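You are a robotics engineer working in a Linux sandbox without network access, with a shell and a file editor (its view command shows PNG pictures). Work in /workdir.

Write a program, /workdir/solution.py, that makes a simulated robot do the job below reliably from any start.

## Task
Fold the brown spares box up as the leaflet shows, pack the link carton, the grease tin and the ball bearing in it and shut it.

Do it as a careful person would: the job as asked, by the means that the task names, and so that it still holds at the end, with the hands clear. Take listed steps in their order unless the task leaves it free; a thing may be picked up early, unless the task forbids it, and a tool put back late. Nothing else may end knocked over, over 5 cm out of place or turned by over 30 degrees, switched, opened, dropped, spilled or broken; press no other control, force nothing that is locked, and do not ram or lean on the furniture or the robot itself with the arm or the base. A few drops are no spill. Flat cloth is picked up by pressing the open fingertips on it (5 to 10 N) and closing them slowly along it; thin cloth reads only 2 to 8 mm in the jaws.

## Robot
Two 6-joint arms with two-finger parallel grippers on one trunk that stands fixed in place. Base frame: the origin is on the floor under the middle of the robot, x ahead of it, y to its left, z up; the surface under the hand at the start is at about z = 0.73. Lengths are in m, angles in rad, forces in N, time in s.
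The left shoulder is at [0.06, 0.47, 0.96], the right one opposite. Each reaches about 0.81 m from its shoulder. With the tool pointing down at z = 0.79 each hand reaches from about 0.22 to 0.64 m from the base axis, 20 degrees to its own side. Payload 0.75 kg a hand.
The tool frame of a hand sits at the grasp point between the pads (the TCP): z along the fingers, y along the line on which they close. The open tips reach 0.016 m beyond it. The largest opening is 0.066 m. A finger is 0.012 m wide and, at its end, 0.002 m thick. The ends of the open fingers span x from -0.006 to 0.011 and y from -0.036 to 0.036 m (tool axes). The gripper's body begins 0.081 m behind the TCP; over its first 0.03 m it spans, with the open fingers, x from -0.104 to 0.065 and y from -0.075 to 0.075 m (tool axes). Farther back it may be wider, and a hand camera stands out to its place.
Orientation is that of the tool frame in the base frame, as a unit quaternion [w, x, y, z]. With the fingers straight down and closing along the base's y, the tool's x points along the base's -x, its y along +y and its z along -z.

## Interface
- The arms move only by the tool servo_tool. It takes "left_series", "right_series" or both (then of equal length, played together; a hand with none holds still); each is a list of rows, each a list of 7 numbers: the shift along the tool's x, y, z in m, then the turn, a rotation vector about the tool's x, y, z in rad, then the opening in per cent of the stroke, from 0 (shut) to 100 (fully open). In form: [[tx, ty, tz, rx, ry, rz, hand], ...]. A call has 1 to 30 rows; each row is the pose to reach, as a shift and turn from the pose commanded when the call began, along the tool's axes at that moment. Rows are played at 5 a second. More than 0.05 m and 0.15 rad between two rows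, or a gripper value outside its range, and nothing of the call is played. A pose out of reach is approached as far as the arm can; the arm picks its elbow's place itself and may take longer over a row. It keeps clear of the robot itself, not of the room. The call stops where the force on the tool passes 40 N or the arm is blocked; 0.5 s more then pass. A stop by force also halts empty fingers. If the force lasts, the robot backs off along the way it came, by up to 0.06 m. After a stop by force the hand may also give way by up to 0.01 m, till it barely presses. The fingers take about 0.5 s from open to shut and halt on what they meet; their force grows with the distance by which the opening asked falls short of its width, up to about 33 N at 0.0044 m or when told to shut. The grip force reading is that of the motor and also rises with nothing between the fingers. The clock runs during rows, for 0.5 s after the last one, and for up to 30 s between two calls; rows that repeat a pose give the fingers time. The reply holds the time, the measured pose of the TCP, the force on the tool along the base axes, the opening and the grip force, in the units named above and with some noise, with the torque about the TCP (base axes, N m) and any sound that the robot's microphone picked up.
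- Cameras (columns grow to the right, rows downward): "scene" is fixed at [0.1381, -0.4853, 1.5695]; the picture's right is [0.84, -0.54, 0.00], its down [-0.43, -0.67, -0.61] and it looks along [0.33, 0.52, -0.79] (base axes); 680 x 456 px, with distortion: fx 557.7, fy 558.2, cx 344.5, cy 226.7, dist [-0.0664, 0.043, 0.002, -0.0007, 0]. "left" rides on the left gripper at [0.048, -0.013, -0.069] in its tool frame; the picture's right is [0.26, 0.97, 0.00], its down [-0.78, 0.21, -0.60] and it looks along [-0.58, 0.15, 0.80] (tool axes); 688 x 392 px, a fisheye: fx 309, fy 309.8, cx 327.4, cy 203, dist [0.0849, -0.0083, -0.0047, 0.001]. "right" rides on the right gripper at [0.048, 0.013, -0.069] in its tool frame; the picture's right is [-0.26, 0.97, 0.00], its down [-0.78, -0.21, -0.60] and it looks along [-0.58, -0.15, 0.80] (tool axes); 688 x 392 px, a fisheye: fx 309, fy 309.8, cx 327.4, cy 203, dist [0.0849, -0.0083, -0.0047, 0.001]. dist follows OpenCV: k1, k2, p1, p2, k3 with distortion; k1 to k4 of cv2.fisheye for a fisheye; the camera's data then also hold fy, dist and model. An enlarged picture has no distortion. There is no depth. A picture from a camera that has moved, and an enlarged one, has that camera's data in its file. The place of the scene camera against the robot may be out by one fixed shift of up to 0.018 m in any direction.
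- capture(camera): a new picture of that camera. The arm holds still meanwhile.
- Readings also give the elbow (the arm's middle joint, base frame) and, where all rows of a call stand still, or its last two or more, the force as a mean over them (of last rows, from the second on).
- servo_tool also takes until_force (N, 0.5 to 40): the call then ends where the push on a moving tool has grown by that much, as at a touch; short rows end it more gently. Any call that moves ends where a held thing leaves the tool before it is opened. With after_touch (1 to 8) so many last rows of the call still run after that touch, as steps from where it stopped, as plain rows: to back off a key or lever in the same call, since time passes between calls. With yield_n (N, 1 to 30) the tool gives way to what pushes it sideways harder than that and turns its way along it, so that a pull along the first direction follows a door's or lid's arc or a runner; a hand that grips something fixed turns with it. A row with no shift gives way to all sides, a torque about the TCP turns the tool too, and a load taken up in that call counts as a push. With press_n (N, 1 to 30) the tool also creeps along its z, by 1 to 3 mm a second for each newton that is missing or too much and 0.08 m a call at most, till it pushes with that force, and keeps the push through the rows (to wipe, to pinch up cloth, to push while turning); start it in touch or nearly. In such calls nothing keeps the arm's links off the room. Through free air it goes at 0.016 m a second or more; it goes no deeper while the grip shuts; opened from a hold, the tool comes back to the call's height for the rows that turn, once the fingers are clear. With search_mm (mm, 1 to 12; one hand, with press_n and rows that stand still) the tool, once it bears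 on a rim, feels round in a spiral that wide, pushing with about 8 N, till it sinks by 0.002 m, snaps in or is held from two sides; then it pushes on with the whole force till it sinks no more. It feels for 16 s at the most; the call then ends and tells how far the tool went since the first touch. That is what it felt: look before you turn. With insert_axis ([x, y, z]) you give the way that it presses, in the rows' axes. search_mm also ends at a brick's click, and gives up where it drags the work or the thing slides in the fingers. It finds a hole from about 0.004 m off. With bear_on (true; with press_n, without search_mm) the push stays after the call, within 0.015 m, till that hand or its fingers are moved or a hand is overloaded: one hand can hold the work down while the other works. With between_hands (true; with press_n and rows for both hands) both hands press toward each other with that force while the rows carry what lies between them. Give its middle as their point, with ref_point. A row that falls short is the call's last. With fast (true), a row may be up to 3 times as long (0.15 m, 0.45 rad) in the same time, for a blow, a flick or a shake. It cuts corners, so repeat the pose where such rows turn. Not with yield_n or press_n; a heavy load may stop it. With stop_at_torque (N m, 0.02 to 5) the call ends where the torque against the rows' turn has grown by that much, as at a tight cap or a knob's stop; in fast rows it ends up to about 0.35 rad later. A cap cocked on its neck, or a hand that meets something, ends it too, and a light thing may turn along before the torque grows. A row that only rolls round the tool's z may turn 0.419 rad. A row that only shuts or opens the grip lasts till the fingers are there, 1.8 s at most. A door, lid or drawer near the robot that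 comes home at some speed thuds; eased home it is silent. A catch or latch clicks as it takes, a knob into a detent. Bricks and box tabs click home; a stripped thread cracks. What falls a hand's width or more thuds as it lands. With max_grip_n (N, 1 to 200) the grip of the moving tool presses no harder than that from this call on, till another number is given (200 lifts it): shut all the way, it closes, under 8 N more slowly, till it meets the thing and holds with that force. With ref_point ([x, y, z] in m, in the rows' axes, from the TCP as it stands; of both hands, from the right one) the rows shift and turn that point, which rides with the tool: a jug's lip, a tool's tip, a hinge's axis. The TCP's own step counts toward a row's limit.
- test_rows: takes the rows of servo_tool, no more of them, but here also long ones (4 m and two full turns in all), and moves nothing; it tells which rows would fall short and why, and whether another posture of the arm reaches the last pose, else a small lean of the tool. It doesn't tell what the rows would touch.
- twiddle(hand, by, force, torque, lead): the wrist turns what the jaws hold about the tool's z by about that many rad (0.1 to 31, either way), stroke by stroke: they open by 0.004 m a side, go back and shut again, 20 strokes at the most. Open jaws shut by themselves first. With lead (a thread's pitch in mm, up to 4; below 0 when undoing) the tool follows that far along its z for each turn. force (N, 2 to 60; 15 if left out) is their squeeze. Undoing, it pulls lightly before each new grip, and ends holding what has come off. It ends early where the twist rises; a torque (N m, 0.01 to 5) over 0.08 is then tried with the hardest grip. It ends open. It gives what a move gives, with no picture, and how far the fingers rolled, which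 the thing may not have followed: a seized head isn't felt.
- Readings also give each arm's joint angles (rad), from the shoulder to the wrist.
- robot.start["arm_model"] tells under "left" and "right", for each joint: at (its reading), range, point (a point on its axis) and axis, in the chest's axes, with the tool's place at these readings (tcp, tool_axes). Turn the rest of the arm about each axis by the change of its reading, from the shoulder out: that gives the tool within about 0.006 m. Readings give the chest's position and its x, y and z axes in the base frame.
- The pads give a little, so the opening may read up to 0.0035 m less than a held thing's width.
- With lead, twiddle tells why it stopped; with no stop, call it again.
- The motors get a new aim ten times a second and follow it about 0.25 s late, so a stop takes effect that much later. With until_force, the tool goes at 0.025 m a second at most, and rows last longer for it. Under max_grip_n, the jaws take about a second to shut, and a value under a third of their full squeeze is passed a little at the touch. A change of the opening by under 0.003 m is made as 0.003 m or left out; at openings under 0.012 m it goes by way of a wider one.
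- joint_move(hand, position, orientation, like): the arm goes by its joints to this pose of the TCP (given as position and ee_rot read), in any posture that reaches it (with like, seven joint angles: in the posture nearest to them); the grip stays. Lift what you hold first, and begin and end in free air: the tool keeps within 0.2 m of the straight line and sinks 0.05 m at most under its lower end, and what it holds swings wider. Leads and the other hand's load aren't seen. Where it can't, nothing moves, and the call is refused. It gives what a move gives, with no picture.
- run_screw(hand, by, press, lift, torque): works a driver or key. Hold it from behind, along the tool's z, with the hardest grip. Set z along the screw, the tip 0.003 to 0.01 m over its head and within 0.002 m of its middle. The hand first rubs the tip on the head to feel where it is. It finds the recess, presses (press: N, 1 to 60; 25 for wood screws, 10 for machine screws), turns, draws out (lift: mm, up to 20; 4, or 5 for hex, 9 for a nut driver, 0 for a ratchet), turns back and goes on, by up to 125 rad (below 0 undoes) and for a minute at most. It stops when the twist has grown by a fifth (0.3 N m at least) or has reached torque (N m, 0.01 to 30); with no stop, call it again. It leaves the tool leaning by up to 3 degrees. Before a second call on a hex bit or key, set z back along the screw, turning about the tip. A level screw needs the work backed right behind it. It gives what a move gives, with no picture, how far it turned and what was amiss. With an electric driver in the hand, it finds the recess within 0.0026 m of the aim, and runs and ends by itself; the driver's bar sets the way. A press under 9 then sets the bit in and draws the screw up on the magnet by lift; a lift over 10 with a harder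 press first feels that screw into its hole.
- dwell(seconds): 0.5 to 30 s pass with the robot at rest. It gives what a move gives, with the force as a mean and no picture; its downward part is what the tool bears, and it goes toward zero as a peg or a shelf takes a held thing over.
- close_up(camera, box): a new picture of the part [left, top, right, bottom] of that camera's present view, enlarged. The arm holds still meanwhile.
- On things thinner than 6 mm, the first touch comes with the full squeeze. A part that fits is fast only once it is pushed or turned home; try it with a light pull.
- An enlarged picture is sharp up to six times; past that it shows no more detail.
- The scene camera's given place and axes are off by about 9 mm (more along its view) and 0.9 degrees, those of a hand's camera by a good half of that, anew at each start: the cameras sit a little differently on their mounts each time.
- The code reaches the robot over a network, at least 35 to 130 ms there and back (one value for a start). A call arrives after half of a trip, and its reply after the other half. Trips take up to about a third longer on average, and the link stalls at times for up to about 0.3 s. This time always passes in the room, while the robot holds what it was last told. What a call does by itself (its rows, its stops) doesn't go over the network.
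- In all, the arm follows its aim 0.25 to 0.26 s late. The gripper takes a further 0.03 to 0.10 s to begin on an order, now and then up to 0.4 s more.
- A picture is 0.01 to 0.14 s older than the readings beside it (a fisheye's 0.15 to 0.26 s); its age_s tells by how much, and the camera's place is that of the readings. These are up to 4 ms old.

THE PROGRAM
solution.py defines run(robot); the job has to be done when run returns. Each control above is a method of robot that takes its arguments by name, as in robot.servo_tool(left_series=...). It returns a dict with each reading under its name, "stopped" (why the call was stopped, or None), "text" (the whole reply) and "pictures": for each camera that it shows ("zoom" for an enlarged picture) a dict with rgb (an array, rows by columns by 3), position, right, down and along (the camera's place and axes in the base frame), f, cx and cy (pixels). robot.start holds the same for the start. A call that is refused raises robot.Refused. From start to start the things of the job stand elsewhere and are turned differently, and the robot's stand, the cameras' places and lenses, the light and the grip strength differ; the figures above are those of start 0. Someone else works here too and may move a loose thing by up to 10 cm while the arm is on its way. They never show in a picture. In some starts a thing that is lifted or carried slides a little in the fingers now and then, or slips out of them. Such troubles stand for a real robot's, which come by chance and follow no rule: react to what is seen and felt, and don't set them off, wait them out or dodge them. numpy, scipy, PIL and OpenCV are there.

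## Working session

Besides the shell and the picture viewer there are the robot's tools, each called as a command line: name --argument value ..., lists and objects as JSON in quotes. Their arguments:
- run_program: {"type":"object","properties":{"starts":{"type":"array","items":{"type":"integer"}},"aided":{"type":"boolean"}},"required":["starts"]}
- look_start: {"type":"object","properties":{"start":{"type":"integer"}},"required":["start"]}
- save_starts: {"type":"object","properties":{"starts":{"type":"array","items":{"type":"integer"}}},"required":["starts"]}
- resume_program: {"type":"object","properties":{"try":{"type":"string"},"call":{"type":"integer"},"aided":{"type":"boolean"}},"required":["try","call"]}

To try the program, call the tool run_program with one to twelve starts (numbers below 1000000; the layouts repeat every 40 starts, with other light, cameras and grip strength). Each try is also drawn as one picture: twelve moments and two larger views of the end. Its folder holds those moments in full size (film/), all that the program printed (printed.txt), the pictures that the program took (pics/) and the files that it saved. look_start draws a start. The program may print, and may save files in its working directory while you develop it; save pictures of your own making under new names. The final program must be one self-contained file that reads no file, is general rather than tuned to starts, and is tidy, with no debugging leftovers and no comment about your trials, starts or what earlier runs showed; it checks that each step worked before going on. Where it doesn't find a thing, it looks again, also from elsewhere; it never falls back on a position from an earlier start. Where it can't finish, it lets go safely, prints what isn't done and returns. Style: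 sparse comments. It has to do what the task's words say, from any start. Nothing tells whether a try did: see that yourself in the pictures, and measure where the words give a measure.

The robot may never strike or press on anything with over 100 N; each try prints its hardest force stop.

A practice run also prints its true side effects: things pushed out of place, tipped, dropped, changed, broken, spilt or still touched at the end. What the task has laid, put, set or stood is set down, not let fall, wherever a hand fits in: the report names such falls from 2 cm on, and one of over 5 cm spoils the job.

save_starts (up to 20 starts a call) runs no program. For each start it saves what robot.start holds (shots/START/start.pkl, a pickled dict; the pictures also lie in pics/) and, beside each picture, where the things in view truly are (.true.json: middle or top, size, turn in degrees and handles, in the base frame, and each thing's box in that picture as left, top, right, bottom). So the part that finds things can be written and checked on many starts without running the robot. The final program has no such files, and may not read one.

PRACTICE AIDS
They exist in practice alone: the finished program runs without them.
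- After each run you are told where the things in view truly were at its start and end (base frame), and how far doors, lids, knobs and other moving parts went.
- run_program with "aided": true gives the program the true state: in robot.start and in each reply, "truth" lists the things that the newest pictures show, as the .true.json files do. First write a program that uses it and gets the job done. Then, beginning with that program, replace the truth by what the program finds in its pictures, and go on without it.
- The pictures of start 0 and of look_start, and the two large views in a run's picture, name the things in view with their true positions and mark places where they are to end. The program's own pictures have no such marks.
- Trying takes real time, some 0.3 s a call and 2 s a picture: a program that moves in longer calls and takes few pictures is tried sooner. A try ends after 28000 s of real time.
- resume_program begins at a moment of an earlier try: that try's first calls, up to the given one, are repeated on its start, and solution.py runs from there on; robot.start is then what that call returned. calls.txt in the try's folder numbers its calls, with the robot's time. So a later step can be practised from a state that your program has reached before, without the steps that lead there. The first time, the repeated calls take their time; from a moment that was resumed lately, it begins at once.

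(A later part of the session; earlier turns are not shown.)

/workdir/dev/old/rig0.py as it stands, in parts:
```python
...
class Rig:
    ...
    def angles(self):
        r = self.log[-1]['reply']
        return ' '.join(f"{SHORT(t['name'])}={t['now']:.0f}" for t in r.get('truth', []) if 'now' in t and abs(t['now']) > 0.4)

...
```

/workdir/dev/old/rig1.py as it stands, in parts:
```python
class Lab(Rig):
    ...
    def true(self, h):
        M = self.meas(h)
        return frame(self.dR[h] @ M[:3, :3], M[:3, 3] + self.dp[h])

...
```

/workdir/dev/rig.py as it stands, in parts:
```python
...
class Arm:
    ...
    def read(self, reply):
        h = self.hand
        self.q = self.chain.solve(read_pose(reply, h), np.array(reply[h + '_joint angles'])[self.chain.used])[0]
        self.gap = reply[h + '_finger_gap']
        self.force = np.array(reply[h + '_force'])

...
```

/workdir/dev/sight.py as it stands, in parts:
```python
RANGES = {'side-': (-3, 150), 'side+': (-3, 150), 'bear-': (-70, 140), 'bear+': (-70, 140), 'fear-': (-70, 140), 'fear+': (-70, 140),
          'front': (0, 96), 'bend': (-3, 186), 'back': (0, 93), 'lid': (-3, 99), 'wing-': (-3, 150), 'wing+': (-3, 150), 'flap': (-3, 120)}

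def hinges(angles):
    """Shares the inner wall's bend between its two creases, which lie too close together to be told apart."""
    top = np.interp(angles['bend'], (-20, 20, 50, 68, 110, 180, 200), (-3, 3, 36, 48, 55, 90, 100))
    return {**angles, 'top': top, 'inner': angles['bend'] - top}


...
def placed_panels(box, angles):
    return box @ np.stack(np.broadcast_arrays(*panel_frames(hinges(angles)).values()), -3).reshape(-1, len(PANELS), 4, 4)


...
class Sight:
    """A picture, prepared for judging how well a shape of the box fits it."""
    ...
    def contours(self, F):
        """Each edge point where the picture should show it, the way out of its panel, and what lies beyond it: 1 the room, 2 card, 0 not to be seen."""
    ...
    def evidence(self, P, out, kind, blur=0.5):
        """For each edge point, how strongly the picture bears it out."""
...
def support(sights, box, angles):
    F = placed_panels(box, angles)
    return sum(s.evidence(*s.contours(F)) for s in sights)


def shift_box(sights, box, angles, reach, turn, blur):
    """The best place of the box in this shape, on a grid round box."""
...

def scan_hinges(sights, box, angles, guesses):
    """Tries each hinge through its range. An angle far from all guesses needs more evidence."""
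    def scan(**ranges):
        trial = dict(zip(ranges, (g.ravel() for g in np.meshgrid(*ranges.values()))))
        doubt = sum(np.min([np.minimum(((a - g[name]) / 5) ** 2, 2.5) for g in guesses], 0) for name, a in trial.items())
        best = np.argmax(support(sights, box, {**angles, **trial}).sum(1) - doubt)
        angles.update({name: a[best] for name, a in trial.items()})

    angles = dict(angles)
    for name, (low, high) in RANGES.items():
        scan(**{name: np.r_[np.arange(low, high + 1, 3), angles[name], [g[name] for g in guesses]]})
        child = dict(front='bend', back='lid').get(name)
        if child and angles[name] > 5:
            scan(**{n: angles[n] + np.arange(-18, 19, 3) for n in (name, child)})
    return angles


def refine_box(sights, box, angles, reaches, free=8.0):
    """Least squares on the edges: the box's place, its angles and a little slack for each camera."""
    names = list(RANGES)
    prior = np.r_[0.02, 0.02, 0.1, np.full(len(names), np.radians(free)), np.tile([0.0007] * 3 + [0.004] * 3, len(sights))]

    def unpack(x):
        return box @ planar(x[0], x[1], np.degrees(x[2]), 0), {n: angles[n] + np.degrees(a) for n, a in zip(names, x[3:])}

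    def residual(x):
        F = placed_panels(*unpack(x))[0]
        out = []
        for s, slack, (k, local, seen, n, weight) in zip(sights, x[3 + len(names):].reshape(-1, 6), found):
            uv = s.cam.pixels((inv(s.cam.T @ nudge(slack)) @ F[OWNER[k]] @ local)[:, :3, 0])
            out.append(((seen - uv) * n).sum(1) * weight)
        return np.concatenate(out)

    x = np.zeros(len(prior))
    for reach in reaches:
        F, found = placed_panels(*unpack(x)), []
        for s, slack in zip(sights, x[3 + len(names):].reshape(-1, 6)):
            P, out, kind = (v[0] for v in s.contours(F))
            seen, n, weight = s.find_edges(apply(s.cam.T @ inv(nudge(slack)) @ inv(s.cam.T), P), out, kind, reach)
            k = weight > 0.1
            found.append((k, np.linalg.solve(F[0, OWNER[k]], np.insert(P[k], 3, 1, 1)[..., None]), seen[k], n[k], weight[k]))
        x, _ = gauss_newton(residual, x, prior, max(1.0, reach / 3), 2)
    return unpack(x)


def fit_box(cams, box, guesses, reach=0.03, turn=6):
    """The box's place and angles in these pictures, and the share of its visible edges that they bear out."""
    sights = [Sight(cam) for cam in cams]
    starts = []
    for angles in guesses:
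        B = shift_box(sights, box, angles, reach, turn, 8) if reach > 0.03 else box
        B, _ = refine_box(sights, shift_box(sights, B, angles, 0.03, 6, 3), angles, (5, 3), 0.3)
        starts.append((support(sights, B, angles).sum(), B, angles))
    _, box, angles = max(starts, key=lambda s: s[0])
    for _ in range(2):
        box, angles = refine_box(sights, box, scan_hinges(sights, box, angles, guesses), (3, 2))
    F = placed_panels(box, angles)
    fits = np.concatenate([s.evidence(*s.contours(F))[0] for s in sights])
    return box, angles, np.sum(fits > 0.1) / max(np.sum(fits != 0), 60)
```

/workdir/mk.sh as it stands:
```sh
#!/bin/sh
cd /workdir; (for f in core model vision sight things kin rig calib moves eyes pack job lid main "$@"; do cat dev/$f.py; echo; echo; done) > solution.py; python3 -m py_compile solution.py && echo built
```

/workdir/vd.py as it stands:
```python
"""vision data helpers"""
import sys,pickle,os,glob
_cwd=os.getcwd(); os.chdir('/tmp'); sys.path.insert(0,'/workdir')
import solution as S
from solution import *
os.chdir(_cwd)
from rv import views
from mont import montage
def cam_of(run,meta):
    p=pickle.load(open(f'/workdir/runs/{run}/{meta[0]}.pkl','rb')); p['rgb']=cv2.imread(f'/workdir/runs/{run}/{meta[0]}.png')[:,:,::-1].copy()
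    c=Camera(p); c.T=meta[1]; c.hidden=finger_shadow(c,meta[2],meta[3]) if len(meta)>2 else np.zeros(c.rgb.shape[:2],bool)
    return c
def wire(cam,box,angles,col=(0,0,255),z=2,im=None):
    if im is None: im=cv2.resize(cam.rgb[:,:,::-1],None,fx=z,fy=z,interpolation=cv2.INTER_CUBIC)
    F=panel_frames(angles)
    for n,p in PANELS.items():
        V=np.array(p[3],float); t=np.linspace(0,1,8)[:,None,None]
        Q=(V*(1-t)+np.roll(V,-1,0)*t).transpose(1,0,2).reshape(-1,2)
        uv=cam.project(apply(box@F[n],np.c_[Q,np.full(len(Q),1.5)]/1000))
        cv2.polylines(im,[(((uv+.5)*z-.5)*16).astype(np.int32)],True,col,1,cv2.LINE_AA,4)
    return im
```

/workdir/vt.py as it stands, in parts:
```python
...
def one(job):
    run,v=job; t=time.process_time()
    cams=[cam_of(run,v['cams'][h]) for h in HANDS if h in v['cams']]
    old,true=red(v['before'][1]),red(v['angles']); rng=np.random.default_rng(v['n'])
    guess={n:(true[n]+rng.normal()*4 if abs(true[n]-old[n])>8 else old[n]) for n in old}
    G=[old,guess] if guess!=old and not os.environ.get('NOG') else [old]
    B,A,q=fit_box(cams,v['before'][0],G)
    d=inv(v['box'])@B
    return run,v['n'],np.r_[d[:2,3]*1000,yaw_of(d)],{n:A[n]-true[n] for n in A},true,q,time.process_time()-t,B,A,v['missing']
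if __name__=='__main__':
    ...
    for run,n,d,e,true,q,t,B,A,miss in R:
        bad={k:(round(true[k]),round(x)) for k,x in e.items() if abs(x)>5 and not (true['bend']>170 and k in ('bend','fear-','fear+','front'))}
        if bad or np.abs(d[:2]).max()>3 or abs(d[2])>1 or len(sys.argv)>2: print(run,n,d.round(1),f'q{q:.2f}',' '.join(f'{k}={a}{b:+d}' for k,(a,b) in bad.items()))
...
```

```bash
cd /workdir; python3 - <<'E'
s=open('dev/sight.py').read()
s=s.replace("def scan_hinges(sights, box, angles, guesses):","def scan_hinges(sights, box, angles, guesses, names):")
s=s.replace("""    for name, (low, high) in RANGES.items():
        scan(**{name: np.r_[np.arange(low, high + 1, 3), angles[name], [g[name] for g in guesses]]})""","""    for name in names:
        scan(**{name: np.r_[np.arange(*RANGES[name], 3), angles[name], [g[name] for g in guesses]]})""")
s=s.replace("np.minimum(((a - g[name]) / 5) ** 2, 2.5)","np.minimum(np.abs(a - g[name]) / 5, 7)")
s=s.replace("def refine_box(sights, box, angles, reaches, free=8.0):","def refine_box(sights, box, angles, reaches, names=()):")
s=s.replace("""    names = list(RANGES)
    prior = np.r_[0.02, 0.02, 0.1, np.full(len(names), np.radians(free)), np.tile([0.0007] * 3 + [0.004] * 3, len(sights))]""",
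"""    prior = np.r_[0.02, 0.02, 0.1, np.full(len(names), 0.12), np.tile([0.001] * 3 + [0.005] * 3, len(sights))]""")
s=s.replace("{n: angles[n] + np.degrees(a) for n, a in zip(names, x[3:])}","{**angles, **{n: angles[n] + np.degrees(a) for n, a in zip(names, x[3:])}}")
s=s.replace("def fit_box(cams, box, guesses, reach=0.03, turn=6):","def fit_box(cams, box, guesses, names, wide=False):")
s=s.replace("shift_box(sights, box, angles, reach, turn, 8) if reach > 0.03 else box","shift_box(sights, box, angles, 0.14, 40, 8) if wide else box").replace("angles, (5, 3), 0.3)","angles, (5, 3))")
s=s.replace("scan_hinges(sights, box, angles, guesses), (3, 2))","scan_hinges(sights, box, angles, guesses, names), (3, 2), names)")
open('dev/sight.py','w').write(s)
s=open('vt.py').read()
s=s.replace("    B,A,q=fit_box(cams,v['before'][0],G)\n","""    names=list(RANGES)
    if old['bend']>170 or true['bend']>170: G=[old,guess]
    if old['bend']>170:
        names=[n for n in names if n[:4] not in ('side','fear','fron','bend') and not (n[:4]=='bear' and guess['back']>45)]
        for g in G: g.update({'side-':89,'side+':89,'fear-':90,'fear+':90,'front':89.5,'bend':179})
    B,A,q=fit_box(cams,v['before'][0],G,names)
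    if q<0.65: B,A,q=fit_box(cams,v['before'][0],G,names,True)
""").replace("guess!=old and not os.environ.get('NOG')","guess!=old and not os.environ.get('NOG')").replace("abs(x)>5 and","abs(x)>5+3*(k=='bend') and")
open('vt.py','w').write(s)
E
./mk.sh lab x; export OMP_NUM_THREADS=1 OPENBLAS_NUM_THREADS=1; time NOG=1 python3 vt.py 069,071,072
```

```text
built
069_start12 148 [ 0.3 -1.   0.3] q0.98 side-=13-11
069_start12 246 [-0.3 -0.6  0.1] q0.85 bear-=-33+30 fear-=-33+37
069_start12 266 [ 0.  -0.1  0. ] q0.71 side+=92+31 bear+=-38+38 fear+=-38+38
069_start12 368 [ 0.2 -0.2  0. ] q0.88 front=0+7 bend=67-39
069_start12 389 [-10.4  -3.2  -0.2] q0.69 side-=80+15 side+=80-16 front=33+5 wing+=0+14
069_start12 442 [ 0.4 -1.5  0.1] q0.93 fear-=88-17 fear+=88-14
069_start2 171 [ 0.4 -0.9  0.3] q0.97 side-=12-7
069_start2 315 [ 0.6 -0.5  0.2] q0.91 bear-=-33+33 fear-=-33+33
069_start2 335 [0.8 0.2 0.3] q0.68 side+=92+31 bear+=-38+38 fear+=-38+38
069_start2 434 [0.6 0.7 0.2] q0.91 bend=68-30
069_start2 455 [-8.   0.2 -0. ] q0.81 side-=81+11 side+=79-9 bear-=70+6 fear-=74+6 back=0+6 lid=0-6
069_start2 509 [-0.9 -1.1  0.2] q0.90 fear-=87-12 fear+=87-17
069_start38 184 [ 1.3 -1.1 -0.5] q0.98 side-=21-21 fear-=0+6
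069_start38 254 [ 0.2 -0.8 -0.3] q0.90 bear-=-34+30 fear-=-34+37
069_start38 274 [ 0.2 -0.1 -0.2] q0.73 side+=92+31 bear+=-38+38 fear+=-38+39
069_start38 373 [ 1.5  0.2 -0.3] q0.90 front=0+11 bend=68-51
069_start38 395 [-4.8  2.3 -1. ] q0.73 side-=81+6 side+=80-6 back=0+6 lid=0-6
069_start38 450 [ 0.3 12.8 -0.8] q0.54 bear+=70+14 fear-=86-83 fear+=86-19 front=51-13 bend=115-70
071_start25 219 [-0.6  1.1  0.3] q0.98 side-=22-28 fear-=0+7
071_start25 286 [-1.1  0.3  0. ] q0.92 bear-=-37+35 fear-=-37+35
071_start25 305 [-0.9  0.8  0. ] q0.70 side+=92+31 bear+=-36+40 fear+=-36+36
071_start25 442 [-10.4   1.3  -0.2] q0.79 side-=80+12 side+=80-13 bear-=66+7 fear-=72+7 back=0+7 lid=0-8 wing+=0+9
072_start2 240 [ 0.9 -0.8  0.3] q0.98 side-=23-6
072_start2 286 [ 0.8 -0.2  0.2] q0.90 bear-=-37+37 fear-=-37+36
072_start2 307 [0.6 0.2 0.2] q0.65 side+=92+31 bear+=-38+38 fear+=-38+39
072_start2 438 [0.7 0.3 0.3] q0.90 bend=68-28
072_start2 768 [-0.1 -1.8 -0.1] q0.93 back=0+12 lid=13-13
072_start2 777 [-0.3  0.5  0. ] q0.82 back=90+6 lid=62-6 flap=66+8
072_start2 799 [ 1.8 -1.   0.6] q0.70 wing-=102-8 flap=88-29
072_start25 223 [-0.8  0.6  0. ] q0.93 bear-=-38+38 fear-=-38+32
072_start25 244 [-0.7  1.5  0.1] q0.71 side+=92+30 bear+=-38+37 fear+=-38+39
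072_start25 355 [-0.8  1.2  0.2] q0.92 front=0+5 bend=68-36
072_start25 393 [-8.6  2.3 -0.1] q0.73 side-=80+9 side+=79-9 bear-=67+7 back=0+8 lid=0-9
072_start25 722 [ 0.4 -0.5  0. ] q0.95 back=0+13 lid=13-12
072_start25 753 [ 2.2 -0.8  0.3] q0.72 flap=87-32
072_start33 142 [-0.   0.6 -0. ] q0.88 side-=22-26
072_start33 200 [-1.7 -0.1 -0.2] q0.83 bear-=-33+33 fear-=-33+17
072_start33 220 [-0.8  0.4 -0.3] q0.75 side+=92+30 bear+=-38+37 fear+=-38+37 bend=19-10
072_start33 239 [-1.4  0.3 -0.1] q0.94 bend=19-9
072_start38 220 [ 0.2 -0.7 -0.3] q0.88 bear-=-35+33 fear-=-35+38
072_start38 239 [ 0.3  0.  -0.5] q0.73 side+=93+30 bear+=-39+38 fear+=-39+38
072_start38 343 [ 1.3  0.3 -0.3] q0.87 front=0+7 bend=69-41
072_start38 364 [-7.3  2.3 -1.4] q0.68 side-=80+11 side+=77-11 bear-=67+6 back=0+6 lid=0-7
072_start38 701 [-1.1 -1.8 -0.6] q0.89 lid=12-13
072_start38 710 [-1.1  2.1 -0.6] q0.75 flap=64+7
072_start38 732 [ 2.2 -1.5 -0.7] q0.47 wing-=102-11 flap=88-32
072_start7 248 [ 0.1  1.  -0.3] q0.89 bear-=-42+41 fear-=-42+41
072_start7 269 [ 0.4  1.4 -0.4] q0.69 side+=92+31 bear+=-37+36 fear+=-37+37
205 pose mean [-0.17  0.12 -0.03] sd [1.68 1.25 0.29] t 1.0 q [0.47 0.71 0.96]
{'side-': (0.1, 3.3), 'side+': (0.3, 2.5), 'bear-': (-0.1, 2.6), 'bear+': (0.2, 1.8), 'fear-': (0.4, 4.3), 'fear+': (0.6, 1.9), 'front': (0.9, 2.8), 'bend': (-1.3, 5.4), 'back': (1.1, 2.6), 'lid': (-1.3, 3.0), 'wing-': (0.0, 0.6), 'wing+': (0.0, 1.4), 'flap': (-0.3, 2.2)}
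real	1m48.365s
user	3m31.234s
sys	0m2.617s
```

```bash
cd /workdir; python3 - <<'E'
s=open('dev/sight.py').read()
old=s[s.index("def scan_hinges"):s.index("def refine_box")]
new='''def scan_hinges(sights, box, angles, guesses, names, thorough):
    """Tries each hinge through its range, and linked ones together. An angle far from all guesses needs more evidence."""
    def scan(*groups):
        grids = np.meshgrid(*[values for _, values in groups])
        trial = {name: grid.ravel() for (linked, _), grid in zip(groups, grids) for name in linked}
        doubt = sum(np.min([np.minimum(np.abs(a - g[name]) / 5, 5) for g in guesses], 0) for name, a in trial.items())
        parts = [{name: a[i:i + 100] for name, a in trial.items()} for i in range(0, len(doubt), 100)]
        best = np.argmax(np.concatenate([support(sights, box, {**angles, **part}).sum(1) for part in parts]) - doubt)
        angles.update({name: a[best] for name, a in trial.items()})

    angles = dict(angles)
    for name in names:
        children = [n for n in LINKED.get(name, ()) if n in names]
        if children and thorough:
            scan(([name], np.arange(*RANGES[name], 3)), (children, np.arange(*RANGES[children[0]], 5)))
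        scan(([name], np.r_[np.arange(*RANGES[name], 3), angles[name], [g[name] for g in guesses]]))
        if len(children) == 1 and angles[name] > 5:
            scan(*[([n], angles[n] + np.arange(-15, 16, 3)) for n in (name, *children)])
    return angles


'''
s=s.replace(old,new)
s=s.replace('''

def hinges(''','''LINKED = {'side-': ('bear-', 'fear-'), 'side+': ('bear+', 'fear+'), 'front': ('bend',), 'back': ('lid',)}


def hinges(''',1)
old=s[s.index("def fit_box"):]
new='''def fit_box(cams, box, guesses, names):
    """The box's place and the named angles in these pictures, and the share of its visible edges that they bear out."""
    def coarse(B, angles, wide):
        B = shift_box(sights, B, angles, 0.14, 40, 8) if wide else B
        B, _ = refine_box(sights, shift_box(sights, B, angles, 0.03, 6, 3), angles, (5, 3))
        return support(sights, B, angles).sum(), B, angles

    def fine(B, angles, thorough):
        for full in (thorough, False):
            B, angles = refine_box(sights, B, scan_hinges(sights, B, angles, guesses, names, full), (3, 2), names)
        F = placed_panels(B, angles)
        fits = np.concatenate([s.evidence(*s.contours(F))[0] for s in sights])
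        return fits.sum(), B, hinges(angles), np.sum(fits > 0.1) / max(np.sum(fits != 0), 60)

    def best(results):
        return max(results, key=lambda r: r[0])

    sights = [Sight(cam) for cam in cams]
    found = fine(*best(coarse(box, g, False) for g in guesses)[1:], False)
    if found[3] < 0.6:
        found = best([found, fine(*best(coarse(box, g, True) for g in guesses)[1:], False)])
    if found[3] < 0.9 and len(names) > 7:
        found = best([found, fine(*found[1:3], True), fine(box, guesses[0], True)])
    return found[1:]
'''
s=s.replace(old,new)
open('dev/sight.py','w').write(s)
s=open('vt.py').read()
s=s.replace("    if q<0.65: B,A,q=fit_box(cams,v['before'][0],G,names,True)\n","").replace("{n:A[n]-true[n] for n in A}","{n:A[n]-true[n] for n in true}").replace("rng.normal()*4","rng.normal()*6")
open('vt.py','w').write(s)
E
./mk.sh lab x; export OMP_NUM_THREADS=1 OPENBLAS_NUM_THREADS=1; time NOG=1 python3 vt.py 069,071,072_start2,072_start33 | cut -c1-160; time python3 vt.py 069,071,072 | cut -c1-160
```

```text
built
069_start12 148 [ 0.3 -1.   0.3] q0.98 side-=13-11
069_start12 246 [-0.2 -0.5  0.1] q0.92 bear-=-33+31
069_start12 442 [ 0.5 -1.6  0.2] q0.93 fear-=88-84 fear+=88-14
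069_start2 171 [ 0.4 -0.9  0.3] q0.97 side-=12-7
069_start2 315 [ 0.6 -0.5  0.2] q0.91 bear-=-33+33 fear-=-33+33
069_start2 434 [0.6 0.7 0.2] q0.91 bend=68-30
069_start2 509 [ 0.1 -0.1  0.3] q0.94 fear-=87-12 fear+=87-16
069_start38 184 [ 1.3 -1.1 -0.5] q0.98 side-=21-21 fear-=0+6
069_start38 254 [ 0.2 -0.6 -0.4] q0.95 bear-=-34+30
069_start38 450 [ 0.2 -1.5 -0.4] q0.95 fear-=86-8 fear+=86-11
071_start25 219 [-0.6  1.1  0.3] q0.98 side-=22-28 fear-=0+7
071_start25 286 [-1.1  0.3  0. ] q0.92 bear-=-37+35 fear-=-37+35
072_start2 240 [ 0.9 -0.8  0.3] q0.98 side-=23-6
072_start2 286 [ 0.8 -0.2  0.2] q0.90 bear-=-37+37 fear-=-37+36
072_start2 438 [0.7 0.3 0.3] q0.90 bend=68-28
072_start2 768 [-0.1 -1.9 -0.1] q0.93 back=0+12 lid=13-13
072_start2 777 [-0.2  0.4  0. ] q0.82 back=90+6 lid=62-6 flap=66+8
072_start2 799 [ 1.7 -1.   0.6] q0.71 wing-=102-8 flap=88-29
072_start25 223 [-0.8  0.6  0. ] q0.93 bear-=-38+38 fear-=-38+32
072_start25 355 [-0.8  1.2  0.2] q0.92 front=0+5 bend=68-36
072_start25 722 [ 0.4 -0.6  0. ] q0.95 back=0+13 lid=13-12
072_start25 731 [-1.3  2.2  0. ] q0.75 wing+=102-33
072_start25 753 [2.1 0.6 0.1] q0.79 flap=87+29
072_start33 142 [ 0.2  0.5 -0. ] q0.89 side-=22-25 fear-=0+5
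072_start33 200 [-1.6  0.1 -0.2] q0.85 bear-=-33+33
072_start33 239 [-1.4  0.3 -0.1] q0.94 bend=19-9
162 pose mean [0.04 0.01 0.08] sd [0.86 0.79 0.2 ] t 2.6 q [0.69 0.83 0.97]
{'side-': (0.1, 3.0), 'side+': (0.4, 1.5), 'bear-': (-0.2, 2.4), 'bear+': (0.2, 1.5), 'fear-': (0.4, 3.4), 'fear+': (0.5, 1.6), 'front': (0.9, 2.7), 'bend': (-1
069_start12 442 [ 0.5 -1.5  0.1] q0.92 fear-=88-14
069_start2 171 [ 0.4 -0.9  0.3] q0.97 side-=12-7
069_start38 450 [ 0.1 -1.6 -0.3] q0.95 fear-=86-8
072_start2 240 [ 0.9 -0.8  0.3] q0.98 side-=23-6
072_start2 768 [-0.1 -1.9 -0.1] q0.93 back=0+12 lid=13-13
072_start2 777 [-0.2  0.4  0. ] q0.82 back=90+6 lid=62-6 flap=66+8
072_start2 799 [ 1.7 -1.   0.6] q0.71 wing-=102-8 flap=88-29
072_start25 722 [ 0.4 -0.6  0. ] q0.95 back=0+13 lid=13-12
072_start25 731 [-1.3  2.2  0. ] q0.75 wing+=102-33
072_start25 753 [2.1 0.6 0.1] q0.79 flap=87+29
072_start33 239 [-1.4  0.3 -0.1] q0.94 bend=19-9
072_start38 701 [-1.1 -1.8 -0.6] q0.89 lid=12-13
072_start38 732 [ 1.6 -0.4 -0.5] q0.68 wing-=102-9 flap=88+24
205 pose mean [ 0.08  0.03 -0.01] sd [0.85 0.79 0.25] t 1.6 q [0.68 0.82 0.97]
{'side-': (0.1, 2.6), 'side+': (0.3, 1.5), 'bear-': (-0.2, 2.2), 'bear+': (0.2, 1.6), 'fear-': (0.4, 2.7), 'fear+': (0.4, 1.4), 'front': (0.8, 2.6), 'bend': (-1
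real	3m41.746s
user	6m49.450s
sys	0m19.898s

real	2m49.183s
user	5m26.772s
sys	0m7.170s
```

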